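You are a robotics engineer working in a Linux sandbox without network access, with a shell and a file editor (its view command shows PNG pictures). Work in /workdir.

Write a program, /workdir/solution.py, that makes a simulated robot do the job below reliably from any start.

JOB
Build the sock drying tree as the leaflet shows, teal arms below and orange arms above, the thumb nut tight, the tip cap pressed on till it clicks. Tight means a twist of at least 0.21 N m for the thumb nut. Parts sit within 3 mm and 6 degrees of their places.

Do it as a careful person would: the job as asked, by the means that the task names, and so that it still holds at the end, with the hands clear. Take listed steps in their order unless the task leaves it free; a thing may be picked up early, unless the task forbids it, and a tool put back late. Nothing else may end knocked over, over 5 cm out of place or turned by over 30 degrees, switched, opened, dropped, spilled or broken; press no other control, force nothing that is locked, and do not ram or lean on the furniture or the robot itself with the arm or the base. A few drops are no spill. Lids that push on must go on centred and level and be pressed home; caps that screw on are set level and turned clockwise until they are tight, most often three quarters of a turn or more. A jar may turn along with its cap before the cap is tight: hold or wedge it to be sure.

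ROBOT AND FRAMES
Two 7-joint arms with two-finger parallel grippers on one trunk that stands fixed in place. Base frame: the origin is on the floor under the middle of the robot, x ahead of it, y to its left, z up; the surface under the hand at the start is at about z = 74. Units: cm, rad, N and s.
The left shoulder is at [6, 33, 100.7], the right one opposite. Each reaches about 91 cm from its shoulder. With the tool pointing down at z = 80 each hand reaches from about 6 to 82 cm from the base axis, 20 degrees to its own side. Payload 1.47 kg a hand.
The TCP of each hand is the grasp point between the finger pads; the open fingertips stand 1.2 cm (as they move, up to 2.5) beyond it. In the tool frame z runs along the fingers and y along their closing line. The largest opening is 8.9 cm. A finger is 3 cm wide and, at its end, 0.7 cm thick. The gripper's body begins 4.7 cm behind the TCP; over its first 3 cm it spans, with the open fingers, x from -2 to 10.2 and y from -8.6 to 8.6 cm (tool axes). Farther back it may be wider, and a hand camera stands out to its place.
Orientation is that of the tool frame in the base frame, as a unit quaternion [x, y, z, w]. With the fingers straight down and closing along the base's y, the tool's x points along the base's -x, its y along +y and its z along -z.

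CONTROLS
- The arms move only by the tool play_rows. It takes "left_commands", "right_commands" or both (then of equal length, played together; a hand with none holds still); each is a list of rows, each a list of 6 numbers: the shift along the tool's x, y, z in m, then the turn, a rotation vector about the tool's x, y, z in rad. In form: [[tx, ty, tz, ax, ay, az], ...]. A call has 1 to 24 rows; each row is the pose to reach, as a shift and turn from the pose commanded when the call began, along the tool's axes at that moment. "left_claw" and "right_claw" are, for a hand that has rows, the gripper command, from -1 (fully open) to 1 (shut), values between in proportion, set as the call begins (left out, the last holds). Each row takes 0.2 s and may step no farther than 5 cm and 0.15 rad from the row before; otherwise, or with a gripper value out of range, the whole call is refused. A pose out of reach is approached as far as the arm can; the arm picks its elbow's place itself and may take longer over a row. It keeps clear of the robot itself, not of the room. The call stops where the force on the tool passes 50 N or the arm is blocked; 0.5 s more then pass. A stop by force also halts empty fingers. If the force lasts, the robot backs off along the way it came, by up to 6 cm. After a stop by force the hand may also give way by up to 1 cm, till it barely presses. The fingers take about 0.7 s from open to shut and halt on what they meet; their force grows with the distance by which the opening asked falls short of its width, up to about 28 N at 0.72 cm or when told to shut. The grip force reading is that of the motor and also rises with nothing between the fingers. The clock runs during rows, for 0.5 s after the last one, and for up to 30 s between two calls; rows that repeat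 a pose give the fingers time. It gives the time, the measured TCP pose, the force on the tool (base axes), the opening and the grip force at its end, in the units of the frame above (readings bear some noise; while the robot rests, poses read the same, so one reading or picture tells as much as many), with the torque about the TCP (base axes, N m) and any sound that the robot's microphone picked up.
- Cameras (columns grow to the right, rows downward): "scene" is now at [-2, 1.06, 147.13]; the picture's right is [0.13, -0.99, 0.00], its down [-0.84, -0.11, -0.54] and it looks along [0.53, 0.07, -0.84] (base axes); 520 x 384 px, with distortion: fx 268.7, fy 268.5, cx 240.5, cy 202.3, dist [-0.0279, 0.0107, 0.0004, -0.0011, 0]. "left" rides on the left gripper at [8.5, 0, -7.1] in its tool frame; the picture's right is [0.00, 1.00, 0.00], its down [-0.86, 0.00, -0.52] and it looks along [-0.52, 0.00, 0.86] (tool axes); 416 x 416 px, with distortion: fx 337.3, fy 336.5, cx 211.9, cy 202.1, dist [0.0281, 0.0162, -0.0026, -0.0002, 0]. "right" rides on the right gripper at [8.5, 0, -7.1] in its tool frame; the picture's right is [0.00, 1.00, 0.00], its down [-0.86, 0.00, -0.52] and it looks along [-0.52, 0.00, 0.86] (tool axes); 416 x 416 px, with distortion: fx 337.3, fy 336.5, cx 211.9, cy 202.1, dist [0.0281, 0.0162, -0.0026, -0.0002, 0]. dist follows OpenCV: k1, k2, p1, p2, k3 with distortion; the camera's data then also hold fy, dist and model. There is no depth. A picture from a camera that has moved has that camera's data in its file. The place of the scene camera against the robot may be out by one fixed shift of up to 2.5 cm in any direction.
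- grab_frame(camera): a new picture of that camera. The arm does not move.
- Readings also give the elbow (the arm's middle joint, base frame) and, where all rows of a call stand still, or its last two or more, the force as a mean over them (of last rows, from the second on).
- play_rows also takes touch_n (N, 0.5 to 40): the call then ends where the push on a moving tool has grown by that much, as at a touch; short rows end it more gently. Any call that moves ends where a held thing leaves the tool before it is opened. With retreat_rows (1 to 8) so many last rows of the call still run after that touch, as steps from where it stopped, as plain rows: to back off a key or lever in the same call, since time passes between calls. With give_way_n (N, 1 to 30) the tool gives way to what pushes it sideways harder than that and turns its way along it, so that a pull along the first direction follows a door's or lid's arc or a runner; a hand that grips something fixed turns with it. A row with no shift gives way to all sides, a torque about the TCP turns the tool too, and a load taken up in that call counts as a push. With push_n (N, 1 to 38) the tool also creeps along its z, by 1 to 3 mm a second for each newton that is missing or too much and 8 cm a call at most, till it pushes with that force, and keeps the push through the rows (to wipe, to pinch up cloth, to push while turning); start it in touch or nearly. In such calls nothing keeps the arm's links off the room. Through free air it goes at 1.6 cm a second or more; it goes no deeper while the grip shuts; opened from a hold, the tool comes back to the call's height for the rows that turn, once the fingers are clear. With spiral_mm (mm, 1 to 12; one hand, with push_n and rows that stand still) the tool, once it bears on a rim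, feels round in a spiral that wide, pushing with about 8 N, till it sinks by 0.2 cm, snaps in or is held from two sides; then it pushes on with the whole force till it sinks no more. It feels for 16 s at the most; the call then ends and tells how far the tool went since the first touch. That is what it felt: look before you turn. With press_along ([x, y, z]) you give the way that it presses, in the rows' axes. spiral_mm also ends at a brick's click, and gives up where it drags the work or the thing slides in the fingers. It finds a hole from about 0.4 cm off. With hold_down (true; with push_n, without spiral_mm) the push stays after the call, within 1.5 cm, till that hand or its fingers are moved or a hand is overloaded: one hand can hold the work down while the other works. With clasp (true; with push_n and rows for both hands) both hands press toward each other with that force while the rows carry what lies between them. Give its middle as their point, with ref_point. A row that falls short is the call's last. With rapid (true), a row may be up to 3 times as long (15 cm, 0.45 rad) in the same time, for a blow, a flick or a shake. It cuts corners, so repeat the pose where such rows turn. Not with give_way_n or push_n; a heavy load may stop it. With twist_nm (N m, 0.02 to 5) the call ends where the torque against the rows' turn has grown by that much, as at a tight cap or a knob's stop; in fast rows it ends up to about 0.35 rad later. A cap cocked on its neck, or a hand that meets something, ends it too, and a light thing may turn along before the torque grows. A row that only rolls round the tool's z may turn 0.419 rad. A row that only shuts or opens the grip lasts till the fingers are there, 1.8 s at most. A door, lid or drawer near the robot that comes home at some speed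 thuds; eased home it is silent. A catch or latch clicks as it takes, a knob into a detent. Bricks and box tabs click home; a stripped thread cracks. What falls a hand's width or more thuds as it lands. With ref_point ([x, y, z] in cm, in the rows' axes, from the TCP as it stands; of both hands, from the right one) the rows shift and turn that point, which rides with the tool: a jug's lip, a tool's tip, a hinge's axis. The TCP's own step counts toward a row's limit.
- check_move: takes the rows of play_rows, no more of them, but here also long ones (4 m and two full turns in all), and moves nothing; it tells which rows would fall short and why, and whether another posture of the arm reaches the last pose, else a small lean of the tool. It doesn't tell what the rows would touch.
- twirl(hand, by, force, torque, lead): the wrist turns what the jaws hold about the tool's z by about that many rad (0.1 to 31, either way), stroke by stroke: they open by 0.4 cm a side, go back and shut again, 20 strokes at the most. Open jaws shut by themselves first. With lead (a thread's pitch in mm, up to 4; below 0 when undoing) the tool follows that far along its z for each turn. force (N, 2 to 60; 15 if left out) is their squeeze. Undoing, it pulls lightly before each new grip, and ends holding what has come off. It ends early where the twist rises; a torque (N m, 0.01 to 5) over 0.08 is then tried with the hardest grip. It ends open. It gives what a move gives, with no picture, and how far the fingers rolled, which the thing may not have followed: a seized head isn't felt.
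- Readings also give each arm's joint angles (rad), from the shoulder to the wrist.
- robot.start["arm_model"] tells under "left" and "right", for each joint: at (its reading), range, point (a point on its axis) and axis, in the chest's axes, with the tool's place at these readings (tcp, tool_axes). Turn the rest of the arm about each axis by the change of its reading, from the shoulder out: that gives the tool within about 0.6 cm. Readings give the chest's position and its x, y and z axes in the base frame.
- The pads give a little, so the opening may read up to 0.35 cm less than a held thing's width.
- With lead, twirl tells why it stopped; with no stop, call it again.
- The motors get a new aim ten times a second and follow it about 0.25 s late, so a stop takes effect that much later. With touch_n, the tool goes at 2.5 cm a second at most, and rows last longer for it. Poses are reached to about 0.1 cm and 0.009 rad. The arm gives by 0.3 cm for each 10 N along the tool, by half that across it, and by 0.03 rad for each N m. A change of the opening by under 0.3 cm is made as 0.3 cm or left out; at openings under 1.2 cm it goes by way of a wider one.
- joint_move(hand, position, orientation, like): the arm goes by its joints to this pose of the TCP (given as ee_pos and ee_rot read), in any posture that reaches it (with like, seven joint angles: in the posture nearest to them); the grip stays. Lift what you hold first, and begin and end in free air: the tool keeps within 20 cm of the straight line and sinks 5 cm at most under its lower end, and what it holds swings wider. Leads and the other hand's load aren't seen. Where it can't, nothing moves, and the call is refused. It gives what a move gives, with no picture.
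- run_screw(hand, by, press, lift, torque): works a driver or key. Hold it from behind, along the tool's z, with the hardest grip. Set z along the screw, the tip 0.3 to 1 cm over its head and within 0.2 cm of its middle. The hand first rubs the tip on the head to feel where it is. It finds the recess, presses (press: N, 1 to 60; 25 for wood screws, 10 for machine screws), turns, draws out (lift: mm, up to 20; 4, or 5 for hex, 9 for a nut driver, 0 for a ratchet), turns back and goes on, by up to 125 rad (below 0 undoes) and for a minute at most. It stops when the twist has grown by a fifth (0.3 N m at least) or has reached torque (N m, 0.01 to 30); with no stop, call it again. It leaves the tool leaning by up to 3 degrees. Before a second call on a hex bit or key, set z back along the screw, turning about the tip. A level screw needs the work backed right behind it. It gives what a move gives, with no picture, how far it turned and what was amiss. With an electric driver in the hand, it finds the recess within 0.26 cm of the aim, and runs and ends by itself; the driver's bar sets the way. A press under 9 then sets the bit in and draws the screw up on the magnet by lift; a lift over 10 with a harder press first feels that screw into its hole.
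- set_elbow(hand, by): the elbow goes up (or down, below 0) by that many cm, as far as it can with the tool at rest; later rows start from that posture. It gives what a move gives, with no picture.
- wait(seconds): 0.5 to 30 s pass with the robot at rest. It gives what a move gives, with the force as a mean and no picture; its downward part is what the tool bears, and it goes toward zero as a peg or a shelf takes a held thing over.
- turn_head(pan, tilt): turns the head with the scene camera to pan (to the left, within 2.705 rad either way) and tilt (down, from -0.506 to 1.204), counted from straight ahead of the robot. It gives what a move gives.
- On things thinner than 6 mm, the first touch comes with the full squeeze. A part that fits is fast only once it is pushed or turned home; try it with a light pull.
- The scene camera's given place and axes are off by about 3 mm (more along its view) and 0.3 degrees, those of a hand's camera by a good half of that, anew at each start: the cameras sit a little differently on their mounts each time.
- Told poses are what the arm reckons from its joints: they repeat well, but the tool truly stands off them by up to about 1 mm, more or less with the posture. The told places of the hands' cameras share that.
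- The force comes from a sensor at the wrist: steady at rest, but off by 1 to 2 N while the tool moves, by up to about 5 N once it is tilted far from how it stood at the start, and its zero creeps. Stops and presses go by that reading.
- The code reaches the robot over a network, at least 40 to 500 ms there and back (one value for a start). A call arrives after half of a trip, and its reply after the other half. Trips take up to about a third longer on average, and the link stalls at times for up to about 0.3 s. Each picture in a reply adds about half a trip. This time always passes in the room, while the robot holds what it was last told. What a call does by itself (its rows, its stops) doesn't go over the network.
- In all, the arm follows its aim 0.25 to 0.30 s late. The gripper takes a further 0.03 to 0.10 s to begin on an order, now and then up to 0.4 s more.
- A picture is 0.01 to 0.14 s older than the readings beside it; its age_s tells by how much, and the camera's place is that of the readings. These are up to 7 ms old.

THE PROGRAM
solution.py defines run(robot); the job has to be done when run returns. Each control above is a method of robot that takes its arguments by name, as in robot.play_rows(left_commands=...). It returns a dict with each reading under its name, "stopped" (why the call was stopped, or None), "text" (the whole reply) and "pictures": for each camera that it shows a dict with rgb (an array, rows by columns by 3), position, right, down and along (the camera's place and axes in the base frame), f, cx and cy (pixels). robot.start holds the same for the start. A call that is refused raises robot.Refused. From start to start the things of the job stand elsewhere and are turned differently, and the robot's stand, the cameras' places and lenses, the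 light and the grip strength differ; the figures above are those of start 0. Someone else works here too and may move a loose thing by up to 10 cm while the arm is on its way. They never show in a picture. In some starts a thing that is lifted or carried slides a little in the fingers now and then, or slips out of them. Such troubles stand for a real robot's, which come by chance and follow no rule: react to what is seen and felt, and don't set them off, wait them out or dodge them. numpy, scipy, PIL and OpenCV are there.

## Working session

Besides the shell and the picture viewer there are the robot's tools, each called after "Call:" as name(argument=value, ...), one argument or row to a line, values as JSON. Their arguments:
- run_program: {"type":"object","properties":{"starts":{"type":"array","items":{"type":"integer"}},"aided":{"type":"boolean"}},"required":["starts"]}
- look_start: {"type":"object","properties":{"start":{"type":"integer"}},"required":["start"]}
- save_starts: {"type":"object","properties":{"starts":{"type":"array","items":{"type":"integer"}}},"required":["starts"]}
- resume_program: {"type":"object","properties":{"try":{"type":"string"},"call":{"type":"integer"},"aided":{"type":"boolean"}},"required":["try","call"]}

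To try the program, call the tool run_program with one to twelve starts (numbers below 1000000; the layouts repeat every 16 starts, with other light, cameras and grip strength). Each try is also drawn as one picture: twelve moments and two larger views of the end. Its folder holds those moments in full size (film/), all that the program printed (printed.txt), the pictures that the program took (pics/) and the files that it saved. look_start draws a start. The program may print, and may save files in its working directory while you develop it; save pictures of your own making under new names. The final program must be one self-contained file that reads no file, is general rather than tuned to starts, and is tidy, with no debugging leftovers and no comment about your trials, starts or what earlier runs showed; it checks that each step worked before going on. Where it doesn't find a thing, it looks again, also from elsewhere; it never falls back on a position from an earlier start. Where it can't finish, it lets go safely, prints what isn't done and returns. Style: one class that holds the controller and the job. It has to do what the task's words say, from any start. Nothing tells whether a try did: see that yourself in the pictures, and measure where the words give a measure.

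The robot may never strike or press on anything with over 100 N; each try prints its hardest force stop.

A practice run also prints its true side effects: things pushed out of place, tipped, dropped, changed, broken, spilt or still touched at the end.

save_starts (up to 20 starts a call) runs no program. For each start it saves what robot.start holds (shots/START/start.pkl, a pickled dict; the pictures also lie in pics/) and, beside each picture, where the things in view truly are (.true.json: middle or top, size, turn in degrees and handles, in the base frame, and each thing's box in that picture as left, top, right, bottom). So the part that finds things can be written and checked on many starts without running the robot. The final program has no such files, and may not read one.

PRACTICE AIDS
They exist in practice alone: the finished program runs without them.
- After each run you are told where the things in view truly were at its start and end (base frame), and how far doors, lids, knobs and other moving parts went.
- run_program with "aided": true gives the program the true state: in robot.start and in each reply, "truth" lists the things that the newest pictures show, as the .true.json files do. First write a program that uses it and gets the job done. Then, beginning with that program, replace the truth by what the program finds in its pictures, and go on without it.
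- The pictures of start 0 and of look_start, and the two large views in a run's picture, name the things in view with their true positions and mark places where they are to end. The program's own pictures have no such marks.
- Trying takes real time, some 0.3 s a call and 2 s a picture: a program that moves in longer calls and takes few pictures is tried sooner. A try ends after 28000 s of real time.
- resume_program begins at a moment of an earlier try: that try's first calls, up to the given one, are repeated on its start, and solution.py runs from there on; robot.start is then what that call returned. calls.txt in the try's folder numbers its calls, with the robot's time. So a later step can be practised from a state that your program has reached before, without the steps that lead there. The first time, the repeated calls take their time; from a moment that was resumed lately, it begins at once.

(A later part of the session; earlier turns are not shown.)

```bash
cd /workdir && cat src/e_job.py
```

```text
    # ---------------------------------------------------------------- grasping

    def fitted(self):
        return [part for part in self.parts if part.fitted]

    def middle(self, part):
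        return apply(part.pose, part.shape.solids[0].frame[:3, 3])

    def height(self, balls):
        """How far the balls stand over the board and the table."""
        return clearance(balls, stack(self.ground[:2]))

    def seats(self, part):
        """The poses in which the part may end in the tree."""
        level = self.stand @ pose(Z * LEVELS[len(self.fitted())])
        if part.shape.kind == "arm":
            sockets = [level @ socket @ pose(-Z * 0.8) for socket in SHAPES[part.shape.colour + " hub"].sockets]
            return [t for t in sockets if all(np.linalg.norm(t[:3, 3] - other.pose[:3, 3]) > 1 for other in self.fitted())]
        step = 90 if part.shape.kind == "hub" else 15
        return [level @ pose(Z * part.shape.height / 2, turn(Z, a)) for a in range(0, 360, step)]

    def rests(self, part, near):
        """Poses, at a few places, in which the part can stand or lie free on the board, away from the tree; they hover a little."""
        obstacles, board, found = stack(self.ground[2:] + self.things(part)), self.ground[1], []
        for roll in {"arm": (0, 90, -90, 180), "spacer": (0, 90), "cap": (0, 90, 180)}.get(part.shape.kind, (0,)):
            lay, options = spin(X, roll) @ inverse(part.shape.solids[0].frame), []
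            balls, hover = moved(part.shape.balls, lay), 0.7 if roll == 90 and part.shape.kind == "cap" else 0.25
            lay = pose(Z * (hover - (balls[:, 2] - balls[:, 3]).min())) @ lay
            for x, y, heading in itertools.product(range(-12, 11, 2), range(-35, 36, 2), range(0, 360, 45)):
                spot = self.board @ pose([x, y, 0], turn(Z, heading))
                balls, place = moved(part.shape.balls, spot @ lay), spot[:3, 3]
                on_board = (np.abs(balls[:, :2] - board.frame[:2, 3]) < board.half[:2] - 1).all()
                if on_board and np.linalg.norm(balls[:, :2] - self.stand[:2, 3], axis=1).min() > 16 and (room := clearance(balls, obstacles)) > 0.8:
                    cramped = max(0, 32 - (place[0] - self.chest[0, 3])) + 2 * max(0, 24 - np.linalg.norm(place - self.stand[:3, 3]))
                    options.append(Record(cost=0.03 * np.linalg.norm(place - near) + 0.1 * cramped - min(3.5, room), place=place, pose=spot @ lay))
            options.sort(key=lambda option: option.cost)
            options = [option for option in options if option.cost < options[0].cost + 1.5]
            for _ in range(4):
                found += [option.pose for option in options if np.linalg.norm(option.place - options[0].place) < 7][:8]
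                options = [option for option in options if np.linalg.norm(option.place - options[0].place) >= 7]
        return found

    def on_pole(self, seat):
        return np.linalg.norm(seat[:2, 3] - self.stand[:2, 3]) < 1

    def entry(self, part, seat):
        """The part's pose just over its way in."""
        if self.on_pole(seat):
            return pose([*seat[:2, 3], self.stand[2, 3] + POLE_TOP + part.shape.height / 2 + 0.8], seat[:3, :3])
        return pose(Z * 2.0) @ seat

    def descent(self, part, seat):
        """How far the part slides down from its entry. A nut stops where its thread begins."""
        return (self.entry(part, seat) - seat)[2, 3] - THREAD_LENGTH * (part.shape.kind == "nut" and self.on_pole(seat))

    def lowest(self, tool, balls, world, travel):
        """How far the tool can go straight down, up to travel, before the hand comes too close to something."""
        for depth in np.arange(0.3, travel + 0.3, 0.3):
            if clearance(moved(balls, pose(-Z * min(depth, travel)) @ tool), world) < 0.3:
                return depth - 0.3
        return travel

    def arm_depth(self, hand, travel):
        """How far the hand can go straight down from here, up to travel, before the wrist or the arm comes too close to something."""
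        world, joints = stack(self.ground + self.things()), self.joints(hand)
        least = min(2, 0.5 * clearance(self.arm_balls(hand, joints), world) - 0.1)
        for depth in np.arange(1, travel + 1):
            joints = self.solve(hand, pose(-Z * min(depth, travel)) @ self.aim[hand], joints)
            if joints is None:
                break
            if clearance(self.arm_balls(hand, joints), world) < min(least, 0.2 * depth):
                return depth - 1
        return travel

    def way_in(self, hand, part, grasp, seats, world):
        """The cost of the seat that is easiest to fill with this grasp and that seat, or None."""
        balls, options = hand_balls(grasp.width + 1.0), []
        ways = [np.linalg.norm((seat - (self.aim[hand] if part.pose is None else part.pose))[:2, 3]) for seat in seats]
        for k in np.argsort(ways):
            seat, detour = seats[k], 0.03 * (ways[k] - min(ways))
            if any(cost < detour for cost, _ in options):
                break
            tool, needed = self.entry(part, seat) @ grasp.tool, min(self.descent(part, seat), LEAD_IN)
            room = clearance(moved(balls, tool), world)
            if room > 0.6:
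                room = min(clearance(moved(balls, pose(-Z * depth) @ tool), world) for depth in np.linspace(0, needed, 8))
            if room < 0.3 or self.lowest(tool, balls, world, needed) < needed:
                continue
            posture = self.easy_posture(hand, tool)
            if posture is not None and self.solve(hand, pose(Z * 2) @ tool, posture) is not None:
                arm, shifts = self.arm_balls(hand, posture), [-Z * needed, -Z * needed - 5 * tool[:3, 2]]
                if clearance(np.vstack([arm, *(moved(arm[2:], pose(shift)) for shift in shifts)]), world) > 1:
                    camera_below, upside_down = max(0, -tool[2, 0] - 0.5), seat[2, 2] < -0.7
                    options.append((detour + strain(posture) + 2 * max(0, 1.1 - room) + 3 * camera_below + 8 * upside_down, seat))
        return min(options, key=lambda option: option[0], default=None)

    def plan(self, part, seats, rough=False):
        """The best hand, grasp and seat for the part as it lies, or None. Rough grasps only serve to move it aside."""
        hands = sorted(SIDE, key=lambda hand: -SIDE[hand] * part.pose[1, 3])
        world, obstacles = stack(self.ground + self.room + self.things(part)), stack(self.ground[2:] + self.things(part))
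        sunk = np.clip(-self.height(moved(part.shape.balls, part.pose)), 0, 0.4)
        resting = pose(Z * sunk) @ part.pose
        body, options = stack(placed(part.shape.solids[:1], resting)), []
        for flip, grasp in holds_on(part):
            tool = resting @ flip @ grasp.tool
            if tool[2, 2] < -0.2 and (rough or not grasp.rough):
                cost = grasp.cost + 3 * (1 + tool[2, 2])
                options += [(cost + 1.5 * k + staleness(part, hand, tool), hand, flip, grasp, tool) for k, hand in enumerate(hands)]
        best = None
        for cost, hand, flip, grasp, tool in sorted(options, key=lambda option: option[0]):
            if best is not None and cost > best.cost:
                break
            if clearance(moved(hand_balls(grasp.width), tool), world) < 0.1 or clearance(moved(hand_balls(grasp.width + 0.6), tool), body) < 0.1:
                continue
            for spare in (1.8, 1.0):
                balls = hand_balls(grasp.width + spare)
                if min(clearance(moved(balls, tool @ pose(-Z * back)), world) for back in (0, 1, 2, 3.5, 5)) > 0.1:
                    break
            else:
                continue
            room = min(clearance(moved(balls, tool @ pose(-Z * back)), obstacles) for back in (0, 1, 2, 3.5, 5))
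            cost += 2 * max(0, 1 - room) + 8 * max(0, 0.35 - room) + 1.8 - spare
            posture = self.easy_posture(hand, tool)
            if best is not None and cost > best.cost or posture is None or self.easy_posture(hand, tool @ pose(-Z * 5)) is None:
                continue
            if clearance(self.arm_balls(hand, posture), world) < 1:
                continue
            way = self.way_in(hand, part, grasp, seats, world)
            if way is not None and (best is None or cost + way[0] + strain(posture) < best.cost + 0.3):
                best = Record(cost=cost + way[0] + strain(posture) - 0.3, hand=hand, flip=flip, grasp=grasp,
                              gap=grasp.width + spare, seat=way[1])
        return best

    def add_close_views(self, views, shape, t, swing):
        """Adds two clear pictures from new sides of the shape at pose t, by the nearer hand if it can. The first looks across an arm."""
        body, tall = placed(shape.solids, t)[0], [solid for solid in self.things(*self.loose()) if solid.frame[2, 3] > t[2, 3] + 3]
        middle, corners = body.frame[:3, 3], apply(body.frame, CUBE * body.half)

        def flaw(eye):
            alike = any(unit(eye - middle) @ unit(view.frame[:3, 3] - middle) > 0.93 for view in views)
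            return alike + round(3 * hidden(corners, eye, tall).mean())

        for angle, slant in ((0, 35), (110, 22)):
            for hand in sorted(SIDE, key=lambda hand: -SIDE[hand] * middle[1]):
                heading = handy(hand, heading_of(t) + 90) if shape.kind == "arm" else SIDE[hand] * 110
                self.park(OTHER[hand])
                self.set_gap(hand, WIDEST)
                view = self.view_of(hand, middle, 22, heading + swing + SIDE[hand] * angle, slant, shape.kind == "arm" and not angle, flaw)
                if view is not None:
                    views.append(view)
                    break

    def inspect(self, part, again=True):
        """Looks at the part from close by and from several sides; gives the views if it is still about there."""
        expected, middle, views = part.pose, self.middle(part), []
        for swing in (self.random.uniform(-30, 30) if part.misses else 0, self.random.uniform(140, 170)):
            self.add_close_views(views, part.shape, expected, swing)
            found = views and self.locate(part, views, middle[:2], 12, max(TABLE_TOP, middle[2] - 5.5))
            if found and found.sure:
                break
            self.note("unsure", name=part.name, views=len(views), score=found and found.score)
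        if not found:
            part.pose = None
            return None
        if again and np.linalg.norm(self.middle(part) - middle) > 3:
            self.note("moved", name=part.name, by=self.middle(part) - middle)
            return self.inspect(part, False)
        self.review(views)
        if self.missing():
            self.look_again()
        return views if part.pose is not None else None

    def back_off(self, hand):
        """Draws the open hand straight back until it is well clear."""
        world, balls = self.world(hand), self.load_balls(hand)
        ways = [self.aim[hand] @ pose(-Z * back) for back in range(4, 16, 2)]
        now, *postures = self.drift(hand, ways)
        free = (t for t, q in zip(ways, postures) if clearance(moved(balls, t), world) > 1.5 and self.arm_clear(hand, [now, q], world))
        self.line(hand, next(free, ways[0]), 2.0)

    def close_on(self, hand, tool, plan):
        """Goes in to the tool pose and shuts the fingers; tells whether they hold something of the right width."""
        if not self.arm_clear(hand, self.drift(hand, straight(self.aim[hand], tool, 2.0)), stack(self.ground + self.room + self.things())):
            self.note("arm in the way", joints=self.joints(hand))
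            return False
        if self.line(hand, tool, 0.5, touch_n=5):
            self.set_gap(hand, 0)
            if abs(self.gap(hand) - plan.grasp.width) < 0.3:
                return True
            self.note("wrong width", gap=self.gap(hand))
            self.set_gap(hand, plan.gap)
        self.note("close failed", error=step_between(tool, self.tool(hand)), force=self.force(hand), stop=self.reply["stopped"])
        self.line(hand, tool @ pose(-Z * 5))
        return False

    def grab(self, part, plan, views):
        """Takes a last look at the part and shuts the hand on it; tells whether it is in the fingers."""
        hand, grasp, other = plan.hand, plan.grasp, OTHER[plan.hand]
        self.set_gap(hand, plan.gap)
        if not self.travel(hand, part.pose @ grasp.tool @ pose(-Z * 5)):
            return False
        screens, view = self.screens(part) + placed(hand_solids(self.gap(other)), self.aim[other]), self.look(hand)
        check = fit([view], part.shape, part.pose, [0.15, 0.15, 0.15, 2, 2, 2], (10, 7, 5, 3, 2), screens)
        filled, seen, _ = coverage([view], [evidence(view, part.shape.colour, screens)], part.shape, check.pose)
        if check.count > 20 and check.match < 0.4 or seen > 1 and filled < min(0.5, 1.1 - check.match):
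            self.note("not there", match=check.match, count=check.count, filled=filled, seen=seen)
            return False
        part.pose = settled(part.shape, fit([view, *views], part.shape, check.pose, [0.2, 0.2, 0.2, 2, 2, 2], (4, 3, 2, 1.5), screens).pose)
        tool = part.pose @ grasp.tool
        if (hover := self.height(moved(hand_balls(grasp.width), tool))) < 0.5 * grasp.rough:
            tool = pose(-Z * hover) @ tool
        return self.close_on(hand, tool, plan)

    def take(self, part, plan):
        self.held[plan.hand], part.grip, part.grasp, part.pose = part, inverse(plan.grasp.tool), plan.grasp, None

    def headroom(self, hand, part):
        """How far to lift the part that the hand has shut on: off the pole, or as long as nothing is in the way."""
        if self.on_pole(part.pose):
            return self.entry(part, part.pose)[2, 3] - part.pose[2, 3]
        world, fingers, body = self.world(hand, part), moved(hand_balls(self.gap(hand)), self.aim[hand]), moved(part.shape.balls, part.pose)
        lift, room = 0.5, -math.inf
        while lift < 4.5:
            higher = pose(Z * (lift + 0.5))
            before, room = room, clearance(moved(body, higher), world)
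            if clearance(moved(fingers, higher), world) < 0.3 or room < min(1.0, before - 0.1):
                break
            lift += 0.5
        return lift

    def pick(self, part, plan, views):
        """Takes the part and lifts it; tells whether the hand now holds it."""
        hand = plan.hand
        part.pose = part.pose @ plan.flip
        part.misses.append((hand, part.pose @ plan.grasp.tool))
        self.note("pick", name=part.name, hand=hand, at=self.middle(part), grasp=plan.grasp.tool[:3, 3], tilt=round(math.degrees(math.acos(-plan.grasp.tool[2, 2]))), cost=plan.cost)
        self.park(OTHER[hand])
        if not self.grab(part, plan, [view for view in views if view.hand == hand]):
            return False
        lift = self.headroom(hand, part)
        self.take(part, plan)
        self.shift(hand, Z * lift, 1.0)
        return self.holds(hand)

    def holds(self, hand):
        """Tells whether the hand still holds its part; one that has slipped out is expected below the hand."""
        part = self.held[hand]
        if part is not None and self.gap(hand) < 0.4:
            self.note("dropped", name=part.name, at=self.tool(hand)[:3, 3])
            self.held[hand], part.pose = None, self.tool(hand) @ part.grip
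            part.pose[2, 3] = BOARD_TOP + 2
            self.back_off(hand)
        return self.held[hand] is not None

    def let_go(self, hand, seat):
        part = self.held[hand]
        self.set_gap(hand, self.gap(hand) + 1.2)
        self.held[hand], part.pose = None, seat
        self.back_off(hand)

    def side_view(self, hand):
        """A picture by the other hand, across the arm that this hand holds; or None. The other hand goes back the way it came."""
        part, other, view = self.held[hand], OTHER[hand], None
        t = self.aim[hand] @ part.grip
        self.set_gap(other, WIDEST)
        self.park(other)
        tools = self.viewpoints(other, apply(t, part.grasp.pinch[:3, 3]), 28, handy(other, heading_of(t) + 90), 50, strict=True)
        start, path = self.aim[other], next(filter(None, (self.route(other, tool) for tool in tools)), None)
        if path is not None and self.follow(other, path):
            view = self.look(other)
            self.follow(other, [*path[::-1], start])
        self.park(other)
        return view

    def check_grip(self, hand, side=None):
        """Measures how the part sits in the fingers, between which it may have slid or turned; gives the hand's own view.

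        side is a picture of it by the other hand.
        """
        part, view = self.held[hand], self.look(hand)
        view.load, pinch, guess = [], inverse(part.grasp.tool) @ part.grasp.pinch, view.tool @ part.grip
        views, spread, about = [view], [0.1, 0.05, 0.15, 0.3, 2, 2 if part.shape.kind == "hub" else 0.2], view.tool @ pinch
        if part.grasp.rough:
            spread = [0.04 if side is None else 0.15] * 3 + [3] * 3
        if side is not None:
            side.load = placed(hand_solids(self.gap(hand)), view.tool)
            views.append(side)
        result = fit(views, part.shape, guess, spread, (8, 6, 4, 3, 2, 1.5), about=about)
        if result.match < 0.65 or part.grasp.rough and side is not None:
            slides = itertools.product((0, -0.35, 0.35, -0.7, 0.7), (0, -0.3, 0.3, 0.6, 0.9, 1.2), (0, -4, 4, -9, 9, -15, 15))
            guesses = [view.tool @ pose([x, 0, z]) @ pinch @ spin(Y, a) @ inverse(pinch) @ part.grip for x, z, a in slides]
            slid = best_fit(views, part.shape, guesses, spread, about=about)
            result = slid if slid.match > result.match + 0.15 else result
        part.grip, part.grip_known = inverse(view.tool) @ result.pose, result.match > 0.52
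        view.load = placed(part.shape.solids, result.pose)
        self.note("grip", views=len(views), match=result.match, count=result.count, change=step_between(inverse(part.grasp.tool), part.grip))
        return view

    def held_way(self, hand, seats):
        """The one of these seats that is easiest to fill with the part as it is held, or None."""
        part = self.held[hand]
        way = self.way_in(hand, part, Record(tool=inverse(part.grip), width=self.gap(hand)), seats, self.world(hand))
        return None if way is None else way[1]

    def put_down(self, hand):
        """Sets the held part down gently on a free spot or, failing that, on whatever is below it."""
        part = self.held[hand]
        rests = self.rests(part, self.aim[hand][:3, 3])
        for attempt in range(4):
            rest = self.held_way(hand, rests) if self.holds(hand) else None
            if rest is not None and self.travel(hand, pose(Z * 4) @ rest @ inverse(part.grip)) and self.holds(hand):
                self.check_grip(hand)
                self.line(hand, pose(Z * 4) @ rest @ inverse(part.grip))
                if self.arm_depth(hand, 4) == 4:
                    break
            rests = [other for other in rests if other is not rest]
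            if attempt == 0:
                self.park(hand)
        if self.holds(hand):
            depth = self.arm_depth(hand, self.lowest(self.aim[hand], self.load_balls(hand), self.world(hand), 45))
            if self.shift(hand, -Z * (depth - 0.3), 1.0, touch_n=5):
                self.shift(hand, -Z * 1.1, 0.15, touch_n=3)
        if self.holds(hand):
            self.let_go(hand, self.tool(hand) @ part.grip)
            self.note("put down", name=part.name, at=self.middle(part))

    def effort(self, hand, tool, world):
        """The cost of holding the tool at this pose in free air, pointing away from the hand's own side."""
        if SIDE[hand] * tool[1, 2] > -0.25 or tool[2, 2] > 0.1 or clearance(moved(hand_balls(5), tool), world) < 3:
            return math.inf
        posture = self.easy_posture(hand, tool)
        if posture is None or self.solve(hand, tool @ pose(-Z * 6), posture) is None or clearance(self.arm_balls(hand, posture), world) < 3:
            return math.inf
        return strain(posture) + tool[2, 2]

    def meeting(self, giver, part):
        """The plan by which the other hand takes over the held arm and fits it, with the arm's pose for that; or None."""
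        taker, world = OTHER[giver], stack(self.ground + self.room + self.things())
        holder = stack(placed(hand_solids(self.gap(giver) + 1.2), inverse(part.grip)))
        clear = (grasp for grasp in sorted(grasps(part.shape), key=lambda grasp: grasp.cost) if not grasp.rough and
                 min(clearance(moved(hand_balls(2.8), grasp.tool @ pose(-Z * back)), holder) for back in (0, 2.5, 5)) > 0.6)
        ways = ((grasp, self.way_in(taker, part, grasp, self.seats(part), world)) for grasp in clear)
        ways = itertools.islice(((grasp, way) for grasp, way in ways if way is not None), 20)
        for grasp, (_, seat) in sorted(ways, key=lambda pair: pair[0].cost + pair[1][0])[:5]:
            options = []
            for x, y, z, heading, roll in itertools.product((-4, 4), (-24, -17, 0, 17, 24), (14, 22, 31), range(0, 360, 30), range(0, 360, 45)):
                t = self.board @ pose([x, y, z], turn(Z, heading) @ turn(X, roll)) @ inverse(part.shape.solids[0].frame)
                cost = 0.06 * z + self.effort(giver, t @ inverse(part.grip), world)
                if cost < math.inf and clearance(moved(part.shape.balls, t), world) > 3:
                    options.append((cost + self.effort(taker, t @ grasp.tool, world), t))
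            cost, t = min(options, key=lambda option: option[0], default=(math.inf, None))
            if cost < math.inf:
                return Record(hand=taker, grasp=grasp, gap=2.8, seat=seat, place=t)
        return None

    def hand_over(self, giver):
        """Passes the held arm to the other hand, which takes it by its bar; gives that hand's plan, or None."""
        part = self.held[giver]
        plan = self.meeting(giver, part)
        self.note("meeting", at=plan and plan.place[:3, 3], grasp=plan and plan.grasp.tool[:3, 3])
        if plan is None:
            return None
        self.travel(giver, plan.place @ inverse(part.grip))
        if not self.holds(giver) or apart(self.aim[giver] @ part.grip, plan.place)[0] > 4:
            return None
        self.set_gap(plan.hand, plan.gap)
        near = self.travel(plan.hand, self.aim[giver] @ part.grip @ plan.grasp.tool @ pose(-Z * 6))
        view = self.check_grip(giver, self.look(plan.hand) if near else None)
        part.pose, view.load = view.tool @ part.grip, []
        if not self.grab(part, plan, [view]):
            part.pose = None
            self.park(plan.hand)
            return None
        self.take(part, plan)
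        self.set_gap(giver, self.gap(giver) + 1.2)
        self.held[giver] = None
        self.back_off(giver)
        self.park(giver)
        return plan if self.holds(plan.hand) else None

    def set_aside(self, part, views):
        """Moves the part to a free spot on the board; tells whether there was a way to take it."""
        plan = self.plan(part, self.rests(part, self.middle(part)), rough=True)
        if plan is not None and self.pick(part, plan, views):
            self.put_down(plan.hand)
        return plan is not None

    def fetch(self, part, views):
        """Gets the part into a hand in a way that lets it be fitted, and gives the plan for that.

        If there is no such way yet, it moves the part or its neighbour to where there may be one, and gives None.
        """
        plan = self.plan(part, self.seats(part))
        if plan is not None:
            return plan if self.pick(part, plan, views) else None
        self.note("no plan", name=part.name, at=self.middle(part), axis=part.pose[:3, 2])
        first = self.plan(part, self.rests(part, self.middle(part)), rough=True)
        if first is None:
            part.misses += [(None, None)] * 2
            self.make_room(part)
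        elif self.pick(part, first, views):
            plan = self.hand_over(first.hand) if part.shape.kind == "arm" else None
            if self.holds(first.hand):
                self.put_down(first.hand)
        return plan
```

```bash
cd /workdir && cp solution.py final_051.py && cp -r src src_bak12 && grep -n -i -E 'note|pickle|open\(|truth|debug' solution.py | head
```

```text
(no output)
```

Call:
run_program(
  starts=[112,113,114,115,116,117,118,119,124,125,126,127],
)

```text
start 112: the program ran to its end; ended at 2841 s after 1479 calls; force stops 0; side effects: none; picture: runs/051_start112/film.png
truly, at the start (base frame, cm): long spacer middle [50.8, 15.0, 78.9], turned -136.0 degrees; teal hub middle [53.6, 40.8, 76.0], turned 71.0 degrees; teal clip arm middle [31.3, 30.1, 77.3], turned -108.0 degrees; teal clip arm middle [36.8, 28.3, 77.5], turned 90.0 degrees; teal clip arm middle [43.7, 43.5, 76.6], turned 117.0 degrees; teal clip arm middle [45.8, 28.3, 77.5], turned 90.0 degrees; lock disc middle [54.3, 27.7, 76.3], turned -90.0 degrees; short spacer middle [57.1, 2.9, 77.7], turned -9.0 degrees; orange hub middle [57.5, -37.7, 75.5], turned 155.0 degrees; orange clip arm middle [32.3, -20.3, 77.5], turned -90.0 degrees; orange clip arm middle [36.5, -16.7, 77.4], turned -75.0 degrees; orange clip arm middle [38.8, -32.5, 76.9], turned -148.0 degrees; orange clip arm middle [43.0, -23.4, 77.2], turned -113.0 degrees; lock disc middle [54.3, -21.3, 76.3], turned -90.0 degrees; thumb nut middle [32.1, 17.7, 75.9], turned 95.0 degrees; yellow tip cap middle [32.2, 8.2, 76.2], turned 22.0 degrees
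truly, at the end (base frame, cm): long spacer middle [44.6, 3.6, 81.9], turned 154.0 degrees; teal hub middle [44.5, 3.6, 86.5], turned -176.0 degrees; teal clip arm middle [36.5, 2.9, 86.4], turned -175.0 degrees; teal clip arm middle [43.8, 11.6, 86.4], turned 95.0 degrees; teal clip arm middle [45.2, -4.5, 86.4], turned -85.0 degrees; teal clip arm middle [52.6, 4.2, 86.5], turned 5.0 degrees; lock disc middle [44.6, 3.5, 88.5], turned 20.0 degrees; short spacer middle [44.5, 3.5, 91.3], turned -139.0 degrees; orange hub middle [44.5, 3.6, 94.6], turned -84.0 degrees; orange clip arm middle [40.5, -1.6, 94.5], turned -128.0 degrees; orange clip arm middle [48.4, 8.9, 94.5], turned 55.0 degrees; orange clip arm middle [39.4, 7.7, 94.5], turned 141.0 degrees; orange clip arm middle [49.7, -0.5, 94.5], turned -38.0 degrees; lock disc middle [44.5, 3.6, 96.6], turned -17.0 degrees; thumb nut middle [44.5, 3.6, 97.6], turned 55.0 degrees; yellow tip cap middle [33.6, 19.7, 76.2], turned 72.0 degrees
Stopped: the thumb nut could not be fitted
Not done: thumb nut, tip cap, tightening the thumb nut

start 113: the program ran to its end; ended at 1536 s after 773 calls; force stops 0; side effects: none; picture: runs/051_start113/film.png
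truly, at the start (base frame, cm): long spacer middle [57.7, 17.5, 75.4], turned 91.0 degrees; teal hub middle [53.4, 49.2, 75.5], turned 172.0 degrees; teal clip arm middle [27.3, 33.3, 77.5], turned 90.0 degrees; teal clip arm middle [31.8, 33.3, 77.5], turned 90.0 degrees; teal clip arm middle [36.3, 33.3, 77.5], turned 90.0 degrees; teal clip arm middle [44.3, 37.7, 76.9], turned 91.0 degrees; lock disc middle [49.3, 32.7, 76.3], turned -90.0 degrees; short spacer middle [46.0, -5.6, 77.7], turned 6.0 degrees; orange hub middle [30.7, -25.8, 76.0], turned -24.0 degrees; orange clip arm middle [27.3, -15.3, 77.5], turned -90.0 degrees; orange clip arm middle [38.5, -16.1, 76.9], turned -26.0 degrees; orange clip arm middle [48.8, -34.4, 75.7], turned 59.0 degrees; orange clip arm middle [48.3, -24.4, 76.9], turned 137.0 degrees; lock disc middle [49.3, -16.3, 76.3], turned -90.0 degrees; thumb nut middle [30.9, -6.3, 75.9], turned 50.0 degrees; yellow tip cap middle [40.0, -8.3, 76.2], turned 135.0 degrees
truly, at the end (base frame, cm): long spacer middle [39.8, 8.1, 81.9], turned 104.0 degrees; teal hub middle [39.7, 8.1, 86.5], turned 89.0 degrees; teal clip arm middle [31.7, 8.2, 86.5], turned 180.0 degrees; teal clip arm middle [39.9, 16.2, 86.4], turned 89.0 degrees; teal clip arm middle [47.8, 7.9, 86.4], turned -1.0 degrees; teal clip arm middle [39.6, 0.0, 86.4], turned -91.0 degrees; lock disc middle [39.8, 8.2, 96.6], turned -102.0 degrees; short spacer middle [39.7, 8.1, 91.3], turned -100.0 degrees; orange hub middle [39.8, 8.1, 94.6], turned 89.0 degrees; orange clip arm middle [44.3, 3.3, 94.5], turned -47.0 degrees; orange clip arm middle [35.0, 3.6, 94.5], turned -137.0 degrees; orange clip arm middle [44.5, 12.6, 94.5], turned 43.0 degrees; orange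 clip arm middle [35.3, 12.9, 94.5], turned 132.0 degrees; lock disc middle [39.8, 8.1, 88.5], turned 57.0 degrees; thumb nut middle [39.8, 8.1, 97.6], turned 75.0 degrees; yellow tip cap middle [39.8, 8.1, 99.7], turned -122.0 degrees
The tree is built.

start 114: the program ran to its end; ended at 1408 s after 784 calls; force stops 0; side effects: none; picture: runs/051_start114/film.png
truly, at the start (base frame, cm): long spacer middle [56.6, 21.6, 78.9], turned 131.0 degrees; teal hub middle [55.2, 46.3, 76.0], turned 123.0 degrees; teal clip arm middle [37.3, 33.3, 77.5], turned 90.0 degrees; teal clip arm middle [41.8, 33.3, 77.5], turned 90.0 degrees; teal clip arm middle [46.3, 33.3, 77.5], turned 90.0 degrees; teal clip arm middle [42.5, 45.6, 76.9], turned -139.0 degrees; lock disc middle [59.3, 32.7, 76.3], turned -90.0 degrees; short spacer middle [60.7, -4.8, 77.7], turned -117.0 degrees; orange hub middle [51.3, -27.2, 76.0], turned 87.0 degrees; orange clip arm middle [37.3, -15.4, 77.5], turned -90.0 degrees; orange clip arm middle [49.3, -14.1, 77.4], turned -94.0 degrees; orange clip arm middle [61.5, -34.1, 75.7], turned -6.0 degrees; orange clip arm middle [35.2, -24.3, 76.8], turned 161.0 degrees; lock disc middle [59.3, -16.3, 76.3], turned -90.0 degrees; thumb nut middle [37.9, 4.8, 75.9], turned -145.0 degrees; yellow tip cap middle [48.6, -6.7, 76.2], turned -168.0 degrees
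truly, at the end (base frame, cm): long spacer middle [49.9, 8.2, 81.9], turned -97.0 degrees; teal hub middle [49.8, 8.2, 86.5], turned -180.0 degrees; teal clip arm middle [49.8, 0.2, 86.4], turned -90.0 degrees; teal clip arm middle [49.8, 16.3, 86.4], turned 90.0 degrees; teal clip arm middle [57.9, 8.2, 86.4], turned 0.0 degrees; teal clip arm middle [41.7, 8.2, 86.4], turned -179.0 degrees; lock disc middle [49.9, 8.2, 96.6], turned -100.0 degrees; short spacer middle [49.7, 8.2, 91.3], turned 27.0 degrees; orange hub middle [49.8, 8.2, 94.6], turned -90.0 degrees; orange clip arm middle [45.1, 3.6, 94.5], turned -135.0 degrees; orange clip arm middle [54.5, 3.6, 94.5], turned -44.0 degrees; orange clip arm middle [45.2, 12.9, 94.5], turned 134.0 degrees; orange clip arm middle [54.5, 12.8, 94.5], turned 45.0 degrees; lock disc middle [49.8, 8.2, 88.5], turned 73.0 degrees; thumb nut middle [49.8, 8.2, 97.6], turned 154.0 degrees; yellow tip cap middle [49.8, 8.2, 99.7], turned 131.0 degrees
The tree is built.

start 115: the program ran to its end; ended at 1888 s after 933 calls; force stops 0; side effects: none; picture: runs/051_start115/film.png
truly, at the start (base frame, cm): long spacer middle [61.1, 5.4, 77.7], turned -167.0 degrees; teal hub middle [35.3, 45.1, 76.0], turned 27.0 degrees; teal clip arm middle [32.3, 33.3, 77.5], turned 90.0 degrees; teal clip arm middle [36.8, 33.3, 77.5], turned 90.0 degrees; teal clip arm middle [51.5, 48.0, 76.6], turned 107.0 degrees; teal clip arm middle [45.8, 33.3, 77.5], turned 90.0 degrees; lock disc middle [54.3, 32.7, 76.3], turned -90.0 degrees; short spacer middle [51.8, -7.3, 77.7], turned 126.0 degrees; orange hub middle [54.0, -29.1, 76.0], turned -111.0 degrees; orange clip arm middle [35.0, -26.2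, 76.9], turned 41.0 degrees; orange clip arm middle [34.1, -18.6, 76.9], turned -177.0 degrees; orange clip arm middle [47.1, -22.3, 76.9], turned 0.0 degrees; orange clip arm middle [45.8, -15.3, 77.5], turned -90.0 degrees; lock disc middle [54.3, -16.3, 76.3], turned -90.0 degrees; thumb nut middle [42.8, -3.3, 75.9], turned 171.0 degrees; yellow tip cap middle [30.9, 13.0, 76.2], turned 49.0 degrees
truly, at the end (base frame, cm): long spacer middle [44.9, 8.3, 81.9], turned -40.0 degrees; teal hub middle [44.8, 8.2, 86.5], turned 0.0 degrees; teal clip arm middle [44.7, 0.1, 86.4], turned -91.0 degrees; teal clip arm middle [44.8, 16.3, 86.4], turned 90.0 degrees; teal clip arm middle [36.7, 8.2, 86.5], turned 180.0 degrees; teal clip arm middle [52.9, 8.1, 86.4], turned 0.0 degrees; lock disc middle [44.9, 8.2, 96.6], turned -101.0 degrees; short spacer middle [44.8, 8.2, 91.3], turned -129.0 degrees; orange hub middle [44.8, 8.2, 94.6], turned 90.0 degrees; orange clip arm middle [40.2, 3.5, 94.5], turned -135.0 degrees; orange clip arm middle [49.4, 3.5, 94.5], turned -45.0 degrees; orange clip arm middle [40.2, 12.9, 94.5], turned 133.0 degrees; orange clip arm middle [49.5, 12.8, 94.5], turned 44.0 degrees; lock disc middle [44.9, 8.2, 88.5], turned -77.0 degrees; thumb nut middle [44.8, 8.2, 97.6], turned 29.0 degrees; yellow tip cap middle [44.8, 8.2, 99.7], turned -41.0 degrees
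The tree is built.

start 116: the program ran to its end; ended at 1474 s after 831 calls; force stops 0; side effects: none; picture: runs/051_start116/film.png
truly, at the start (base frame, cm): long spacer middle [66.2, -7.1, 77.7], turned -31.0 degrees; teal hub middle [47.1, 37.5, 75.9], turned -82.0 degrees; teal clip arm middle [37.3, 23.3, 77.5], turned 90.0 degrees; teal clip arm middle [41.8, 23.3, 77.5], turned 90.0 degrees; teal clip arm middle [46.3, 23.3, 77.5], turned 90.0 degrees; teal clip arm middle [50.8, 23.3, 77.5], turned 90.0 degrees; lock disc middle [59.3, 22.7, 76.3], turned -90.0 degrees; short spacer middle [66.9, 0.4, 76.5], turned -127.0 degrees; orange hub middle [55.8, -36.2, 76.0], turned -149.0 degrees; orange clip arm middle [37.3, -25.3, 77.5], turned -90.0 degrees; orange clip arm middle [41.8, -25.3, 77.5], turned -90.0 degrees; orange clip arm middle [46.3, -25.3, 77.5], turned -90.0 degrees; orange clip arm middle [50.8, -25.3, 77.5], turned -90.0 degrees; lock disc middle [59.3, -26.3, 76.3], turned -90.0 degrees; thumb nut middle [35.2, -3.5, 75.9], turned -6.0 degrees; yellow tip cap middle [35.0, 5.0, 76.2], turned 171.0 degrees
truly, at the end (base frame, cm): long spacer middle [50.0, -1.6, 81.9], turned 108.0 degrees; teal hub middle [49.9, -1.6, 86.5], turned 0.0 degrees; teal clip arm middle [41.8, -1.6, 86.4], turned 179.0 degrees; teal clip arm middle [50.0, 6.4, 86.4], turned 89.0 degrees; teal clip arm middle [49.9, -9.7, 86.4], turned -90.0 degrees; teal clip arm middle [57.9, -1.6, 86.4], turned 0.0 degrees; lock disc middle [49.9, -1.7, 88.5], turned 0.0 degrees; short spacer middle [50.0, -1.6, 91.3], turned 64.0 degrees; orange hub middle [49.9, -1.7, 94.6], turned 0.0 degrees; orange clip arm middle [45.3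, 3.0, 94.5], turned 135.0 degrees; orange clip arm middle [54.6, -6.2, 94.5], turned -44.0 degrees; orange clip arm middle [45.3, -6.3, 94.5], turned -134.0 degrees; orange clip arm middle [54.6, 2.9, 94.5], turned 44.0 degrees; lock disc middle [50.0, -1.7, 96.6], turned -7.0 degrees; thumb nut middle [49.9, -1.7, 97.6], turned 78.0 degrees; yellow tip cap middle [49.9, -1.7, 99.7], turned -113.0 degrees
The tree is built.

start 117: the program ran to its end; ended at 1481 s after 816 calls; force stops 0; side effects: none; picture: runs/051_start117/film.png
truly, at the start (base frame, cm): long spacer middle [62.4, 14.0, 78.9], turned -177.0 degrees; teal hub middle [60.6, 36.2, 76.0], turned 23.0 degrees; teal clip arm middle [37.3, 23.3, 77.5], turned 90.0 degrees; teal clip arm middle [47.8, 39.0, 76.6], turned 72.0 degrees; teal clip arm middle [46.3, 23.3, 77.5], turned 90.0 degrees; teal clip arm middle [50.8, 23.3, 77.5], turned 90.0 degrees; lock disc middle [59.3, 22.7, 76.3], turned -90.0 degrees; short spacer middle [68.7, 4.9, 75.4], turned 96.0 degrees; orange hub middle [60.5, -43.5, 75.4], turned 175.0 degrees; orange clip arm middle [37.3, -25.3, 77.5], turned -90.0 degrees; orange clip arm middle [46.7, -36.2, 76.9], turned -87.0 degrees; orange clip arm middle [46.7, -21.2, 77.2], turned -74.0 degrees; orange clip arm middle [52.0, -31.2, 77.4], turned -75.0 degrees; lock disc middle [59.3, -26.3, 76.3], turned -90.0 degrees; thumb nut middle [35.5, 7.3, 75.9], turned 17.0 degrees; yellow tip cap middle [37.3, -6.6, 76.2], turned 69.0 degrees
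truly, at the end (base frame, cm): long spacer middle [49.8, -1.8, 81.9], turned -68.0 degrees; teal hub middle [49.8, -1.8, 86.5], turned 89.0 degrees; teal clip arm middle [49.9, 6.3, 86.4], turned 89.0 degrees; teal clip arm middle [41.7, -1.7, 86.4], turned 179.0 degrees; teal clip arm middle [49.7, -9.9, 86.4], turned -91.0 degrees; teal clip arm middle [57.9, -1.9, 86.4], turned -1.0 degrees; lock disc middle [49.9, -1.8, 88.5], turned 1.0 degrees; short spacer middle [49.8, -1.7, 91.3], turned -56.0 degrees; orange hub middle [49.8, -1.8, 94.6], turned 1.0 degrees; orange clip arm middle [45.1, 2.8, 94.5], turned 135.0 degrees; orange clip arm middle [54.5, -6.4, 94.5], turned -44.0 degrees; orange clip arm middle [45.2, -6.5, 94.5], turned -134.0 degrees; orange clip arm middle [54.4, 2.9, 94.5], turned 45.0 degrees; lock disc middle [49.8, -1.8, 96.6], turned -8.0 degrees; thumb nut middle [49.8, -1.8, 97.6], turned 132.0 degrees; yellow tip cap middle [49.8, -1.8, 99.7], turned 70.0 degrees
The tree is built.

start 118: the program ran to its end; ended at 1615 s after 819 calls; force stops 0; side effects: none; picture: runs/051_start118/film.png
truly, at the start (base frame, cm): long spacer middle [53.4, 20.9, 78.9], turned 151.0 degrees; teal hub middle [49.6, 40.0, 76.0], turned -93.0 degrees; teal clip arm middle [26.7, 34.0, 77.6], turned -80.0 degrees; teal clip arm middle [37.7, 37.8, 76.9], turned -179.0 degrees; teal clip arm middle [36.3, 28.3, 77.5], turned 90.0 degrees; teal clip arm middle [40.8, 28.3, 77.5], turned 90.0 degrees; lock disc middle [49.3, 27.7, 76.3], turned -90.0 degrees; short spacer middle [58.2, 0.3, 75.4], turned 96.0 degrees; orange hub middle [54.8, -35.6, 75.7], turned -124.0 degrees; orange clip arm middle [27.3, -20.4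, 77.5], turned -90.0 degrees; orange clip arm middle [31.8, -20.4, 77.5], turned -90.0 degrees; orange clip arm middle [27.6, -31.1, 76.9], turned -150.0 degrees; orange clip arm middle [44.6, -18.5, 76.9], turned -90.0 degrees; lock disc middle [49.3, -21.3, 76.3], turned -90.0 degrees; thumb nut middle [26.8, 8.4, 75.9], turned 153.0 degrees; yellow tip cap middle [21.5, 22.2, 75.0], turned -107.0 degrees
truly, at the end (base frame, cm): long spacer middle [39.7, 3.1, 81.9], turned -103.0 degrees; teal hub middle [39.7, 3.2, 86.5], turned 0.0 degrees; teal clip arm middle [31.7, 3.2, 86.4], turned 180.0 degrees; teal clip arm middle [39.7, -4.9, 86.4], turned -90.0 degrees; teal clip arm middle [39.7, 11.3, 86.4], turned 90.0 degrees; teal clip arm middle [47.8, 3.2, 86.4], turned 0.0 degrees; lock disc middle [39.9, 3.2, 96.6], turned -100.0 degrees; short spacer middle [39.8, 3.1, 91.3], turned -166.0 degrees; orange hub middle [39.7, 3.2, 94.6], turned -88.0 degrees; orange clip arm middle [44.4, 7.8, 94.5], turned 45.0 degrees; orange clip arm middle [44.5, -1.4, 94.5], turned -44.0 degrees; orange clip arm middle [35.0, 7.7, 94.5], turned 136.0 degrees; orange clip arm middle [35.2, -1.6, 94.5], turned -133.0 degrees; lock disc middle [39.8, 3.1, 88.5], turned -16.0 degrees; thumb nut middle [39.8, 3.2, 97.6], turned -30.0 degrees; yellow tip cap middle [39.8, 3.2, 99.7], turned 145.0 degrees
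The tree is built.

start 119: the program ran to its end; ended at 2403 s after 1446 calls; force stops 0; side effects: none; picture: runs/051_start119/film.png
truly, at the start (base frame, cm): long spacer middle [60.6, 29.0, 77.7], turned -81.0 degrees; teal hub middle [50.5, 49.5, 75.5], turned 93.0 degrees; teal clip arm middle [62.1, 44.0, 75.1], turned 48.0 degrees; teal clip arm middle [36.8, 33.3, 77.5], turned 90.0 degrees; teal clip arm middle [41.3, 33.3, 77.5], turned 90.0 degrees; teal clip arm middle [45.8, 33.3, 77.5], turned 90.0 degrees; lock disc middle [54.3, 32.7, 76.3], turned -90.0 degrees; short spacer middle [58.2, 5.3, 77.7], turned -159.0 degrees; orange hub middle [61.1, -32.6, 74.8], turned -77.0 degrees; orange clip arm middle [36.7, -17.3, 77.5], turned 70.0 degrees; orange clip arm middle [44.4, -28.8, 76.9], turned 74.0 degrees; orange clip arm middle [60.9, -13.4, 75.7], turned -101.0 degrees; orange clip arm middle [57.4, -25.8, 76.9], turned 180.0 degrees; lock disc middle [54.3, -16.3, 76.3], turned -90.0 degrees; thumb nut middle [28.0, 34.0, 75.5], turned 132.0 degrees; yellow tip cap middle [30.3, 8.9, 76.2], turned -51.0 degrees
truly, at the end (base frame, cm): long spacer middle [44.8, 8.2, 81.9], turned 11.0 degrees; teal hub middle [44.8, 8.2, 86.5], turned -179.0 degrees; teal clip arm middle [52.9, 8.2, 86.4], turned 0.0 degrees; teal clip arm middle [36.7, 8.1, 86.4], turned -180.0 degrees; teal clip arm middle [44.8, 0.1, 86.4], turned -90.0 degrees; teal clip arm middle [44.7, 16.3, 86.4], turned 91.0 degrees; lock disc middle [44.9, 8.2, 96.6], turned -40.0 degrees; short spacer middle [44.8, 8.2, 91.3], turned 147.0 degrees; orange hub middle [44.8, 8.2, 94.6], turned 90.0 degrees; orange clip arm middle [49.6,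 12.7, 94.5], turned 43.0 degrees; orange clip arm middle [40.4, 13.0, 94.5], turned 132.0 degrees; orange clip arm middle [40.2, 3.5, 94.5], turned -135.0 degrees; orange clip arm middle [49.4, 3.5, 94.5], turned -45.0 degrees; lock disc middle [44.9, 8.2, 88.5], turned 0.0 degrees; thumb nut middle [44.8, 8.2, 97.6], turned 32.0 degrees; yellow tip cap middle [32.7, 23.2, 76.2], turned 42.0 degrees
Stopped: the thumb nut could not be fitted
Not done: thumb nut, tip cap, tightening the thumb nut

start 124: the program ran to its end; ended at 2313 s after 1047 calls; force stops 0; side effects: none; picture: runs/051_start124/film.png
truly, at the start (base frame, cm): long spacer middle [60.7, 22.3, 77.7], turned -52.0 degrees; teal hub middle [60.6, 47.3, 75.5], turned 26.0 degrees; teal clip arm middle [31.3, 38.3, 77.5], turned -87.0 degrees; teal clip arm middle [36.8, 33.3, 77.5], turned 90.0 degrees; teal clip arm middle [41.3, 33.3, 77.5], turned 90.0 degrees; teal clip arm middle [46.0, 43.4, 76.9], turned -164.0 degrees; lock disc middle [54.3, 32.7, 76.3], turned -90.0 degrees; short spacer middle [57.5, -5.9, 77.7], turned 103.0 degrees; orange hub middle [44.9, -28.2, 76.0], turned -130.0 degrees; orange clip arm middle [36.6, -28.4, 76.9], turned 107.0 degrees; orange clip arm middle [31.7, -22.7, 77.3], turned -90.0 degrees; orange clip arm middle [48.0, -18.4, 75.7], turned -90.0 degrees; orange clip arm middle [62.0, -25.5, 75.7], turned -41.0 degrees; lock disc middle [54.3, -16.3, 76.3], turned -90.0 degrees; thumb nut middle [47.5, -7.0, 75.9], turned -60.0 degrees; yellow tip cap middle [39.6, -5.3, 76.2], turned 161.0 degrees
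truly, at the end (base frame, cm): long spacer middle [44.7, 8.3, 81.9], turned 47.0 degrees; teal hub middle [44.8, 8.2, 86.5], turned 0.0 degrees; teal clip arm middle [36.8, 8.2, 86.4], turned 180.0 degrees; teal clip arm middle [44.8, 16.3, 86.4], turned 90.0 degrees; teal clip arm middle [52.9, 8.1, 86.4], turned 0.0 degrees; teal clip arm middle [44.7, 0.1, 86.4], turned -91.0 degrees; lock disc middle [44.9, 8.2, 96.6], turned -146.0 degrees; short spacer middle [44.8, 8.2, 91.3], turned -110.0 degrees; orange hub middle [44.8, 8.3, 94.6], turned -1.0 degrees; orange clip arm middle [49.6, 12.7, 94.5], turned 43.0 degrees; orange clip arm middle [49.3, 3.5, 94.5], turned -46.0 degrees; orange clip arm middle [40.2, 12.9, 94.5], turned 135.0 degrees; orange clip arm middle [40.0, 3.7, 94.5], turned -136.0 degrees; lock disc middle [44.9, 8.2, 88.5], turned -46.0 degrees; thumb nut middle [44.8, 8.2, 97.6], turned 89.0 degrees; yellow tip cap middle [44.8, 8.2, 99.7], turned 161.0 degrees
The tree is built.

start 125: the program ran to its end; ended at 1649 s after 805 calls; force stops 0; side effects: none; picture: runs/051_start125/film.png
truly, at the start (base frame, cm): long spacer middle [57.6, 4.6, 75.4], turned 91.0 degrees; teal hub middle [51.2, 33.1, 75.7], turned 129.0 degrees; teal clip arm middle [27.3, 18.3, 77.5], turned 90.0 degrees; teal clip arm middle [31.8, 18.3, 77.5], turned 90.0 degrees; teal clip arm middle [38.0, 27.9, 77.3], turned 89.0 degrees; teal clip arm middle [40.8, 18.3, 77.5], turned 90.0 degrees; lock disc middle [49.3, 17.7, 76.3], turned -90.0 degrees; short spacer middle [57.8, -4.0, 75.4], turned -94.0 degrees; orange hub middle [56.8, -42.3, 75.4], turned 100.0 degrees; orange clip arm middle [45.4, -48.7, 75.7],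 turned -133.0 degrees; orange clip arm middle [27.0, -30.3, 77.5], turned -67.0 degrees; orange clip arm middle [31.5, -38.2, 76.9], turned -176.0 degrees; orange clip arm middle [40.3, -35.1, 77.5], turned 102.0 degrees; lock disc middle [49.3, -31.3, 76.3], turned -90.0 degrees; thumb nut middle [39.6, -19.2, 75.9], turned 65.0 degrees; yellow tip cap middle [44.7, -22.6, 76.2], turned -178.0 degrees
truly, at the end (base frame, cm): long spacer middle [39.5, -6.7, 81.9], turned -167.0 degrees; teal hub middle [39.5, -6.7, 86.5], turned 178.0 degrees; teal clip arm middle [31.4, -6.4, 86.4], turned 178.0 degrees; teal clip arm middle [39.8, 1.3, 86.4], turned 88.0 degrees; teal clip arm middle [39.1, -14.8, 86.4], turned -92.0 degrees; teal clip arm middle [47.6, -7.0, 86.4], turned -2.0 degrees; lock disc middle [39.5, -6.7, 88.5], turned 12.0 degrees; short spacer middle [39.5, -6.7, 91.3], turned 132.0 degrees; orange hub middle [39.5, -6.8, 94.6], turned 178.0 degrees; orange clip arm middle [44.3, -2.3, 94.5], turned 42.0 degrees; orange clip arm middle [43.9, -11.6, 94.5], turned -48.0 degrees; orange clip arm middle [35.0, -1.9, 94.5], turned 132.0 degrees; orange clip arm middle [34.6, -11.2, 94.5], turned -137.0 degrees; lock disc middle [39.6, -6.8, 96.6], turned -101.0 degrees; thumb nut middle [39.5, -6.7, 97.6], turned -171.0 degrees; yellow tip cap middle [39.5, -6.7, 99.7], turned -44.0 degrees
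The tree is built.

start 126: the program ran to its end; ended at 1652 s after 763 calls; force stops 0; side effects: none; picture: runs/051_start126/film.png
truly, at the start (base frame, cm): long spacer middle [60.7, 11.2, 77.7], turned 154.0 degrees; teal hub middle [46.8, 49.4, 75.5], turned 173.0 degrees; teal clip arm middle [32.3, 33.3, 77.5], turned 90.0 degrees; teal clip arm middle [36.8, 33.3, 77.5], turned 90.0 degrees; teal clip arm middle [44.4, 37.1, 77.3], turned 133.0 degrees; teal clip arm middle [59.5, 49.7, 75.7], turned 97.0 degrees; lock disc middle [54.3, 32.7, 76.3], turned -90.0 degrees; short spacer middle [61.2, 3.5, 76.5], turned -137.0 degrees; orange hub middle [58.3, -30.1, 76.0], turned 70.0 degrees; orange clip arm middle [46.2, -31.6, 75.7], turned -13.0 degrees; orange clip arm middle [36.8, -15.3, 77.5], turned -90.0 degrees; orange clip arm middle [61.9, -13.5, 75.7], turned -94.0 degrees; orange clip arm middle [45.1, -16.6, 77.5], turned 80.0 degrees; lock disc middle [54.3, -16.3, 76.3], turned -90.0 degrees; thumb nut middle [35.6, 22.7, 75.9], turned 8.0 degrees; yellow tip cap middle [39.0, -3.5, 76.2], turned 37.0 degrees
truly, at the end (base frame, cm): long spacer middle [44.7, 8.3, 81.9], turned -81.0 degrees; teal hub middle [44.6, 8.2, 86.5], turned 180.0 degrees; teal clip arm middle [44.7, 16.3, 86.4], turned 89.0 degrees; teal clip arm middle [52.7, 8.2, 86.4], turned 0.0 degrees; teal clip arm middle [44.6, 0.2, 86.4], turned -90.0 degrees; teal clip arm middle [36.6, 8.3, 86.4], turned 180.0 degrees; lock disc middle [44.6, 8.2, 88.5], turned 16.0 degrees; short spacer middle [44.6, 8.3, 91.3], turned 178.0 degrees; orange hub middle [44.7, 8.2, 94.6], turned -91.0 degrees; orange clip arm middle [40.1, 12.9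, 94.5], turned 134.0 degrees; orange clip arm middle [49.3, 3.5, 94.5], turned -46.0 degrees; orange clip arm middle [49.5, 12.8, 94.5], turned 43.0 degrees; orange clip arm middle [39.9, 3.7, 94.5], turned -136.0 degrees; lock disc middle [44.7, 8.2, 96.6], turned -26.0 degrees; thumb nut middle [44.6, 8.3, 97.6], turned -108.0 degrees; yellow tip cap middle [44.6, 8.3, 99.7], turned 97.0 degrees
The tree is built.

start 127: the program ran to its end; ended at 1456 s after 781 calls; force stops 0; side effects: none; picture: runs/051_start127/film.png
truly, at the start (base frame, cm): long spacer middle [59.3, 26.9, 77.7], turned 41.0 degrees; teal hub middle [53.2, 31.3, 76.0], turned 0.0 degrees; teal clip arm middle [27.3, 23.3, 77.5], turned 90.0 degrees; teal clip arm middle [31.1, 32.3, 76.9], turned 5.0 degrees; teal clip arm middle [36.3, 23.3, 77.5], turned 90.0 degrees; teal clip arm middle [40.8, 23.3, 77.5], turned 90.0 degrees; lock disc middle [49.3, 22.7, 76.3], turned -90.0 degrees; short spacer middle [51.1, 1.0, 77.7], turned -177.0 degrees; orange hub middle [57.5, -33.5, 74.8], turned -97.0 degrees; orange clip arm middle [27.3, -25.3, 77.5], turned -90.0 degrees; orange clip arm middle [40.2, -34.6, 76.9], turned -167.0 degrees; orange clip arm middle [47.1, -42.6, 75.7], turned -11.0 degrees; orange clip arm middle [40.8, -25.3, 77.5], turned -90.0 degrees; lock disc middle [49.3, -26.3, 76.3], turned -90.0 degrees; thumb nut middle [37.5, -16.6, 75.9], turned 23.0 degrees; yellow tip cap middle [24.9, 3.8, 76.2], turned -94.0 degrees
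truly, at the end (base frame, cm): long spacer middle [39.8, -1.8, 81.9], turned 128.0 degrees; teal hub middle [39.8, -1.8, 86.5], turned 90.0 degrees; teal clip arm middle [31.7, -1.9, 86.4], turned -179.0 degrees; teal clip arm middle [39.8, -9.9, 86.4], turned -90.0 degrees; teal clip arm middle [39.8, 6.3, 86.4], turned 90.0 degrees; teal clip arm middle [47.8, -1.8, 86.4], turned 0.0 degrees; lock disc middle [39.8, -1.8, 96.6], turned -176.0 degrees; short spacer middle [39.8, -1.9, 91.3], turned -91.0 degrees; orange hub middle [39.8, -1.8, 94.6], turned 0.0 degrees; orange clip arm middle [44.4, -6.5, 94.5], turned -45.0 degrees; orange clip arm middle [35.0, -6.3, 94.5], turned -137.0 degrees; orange clip arm middle [35.2, 2.9, 94.5], turned 134.0 degrees; orange clip arm middle [44.4, 2.8, 94.5], turned 45.0 degrees; lock disc middle [39.8, -1.8, 88.5], turned 69.0 degrees; thumb nut middle [39.8, -1.8, 97.6], turned 99.0 degrees; yellow tip cap middle [39.8, -1.8, 99.7], turned -124.0 degrees
The tree is built.
```

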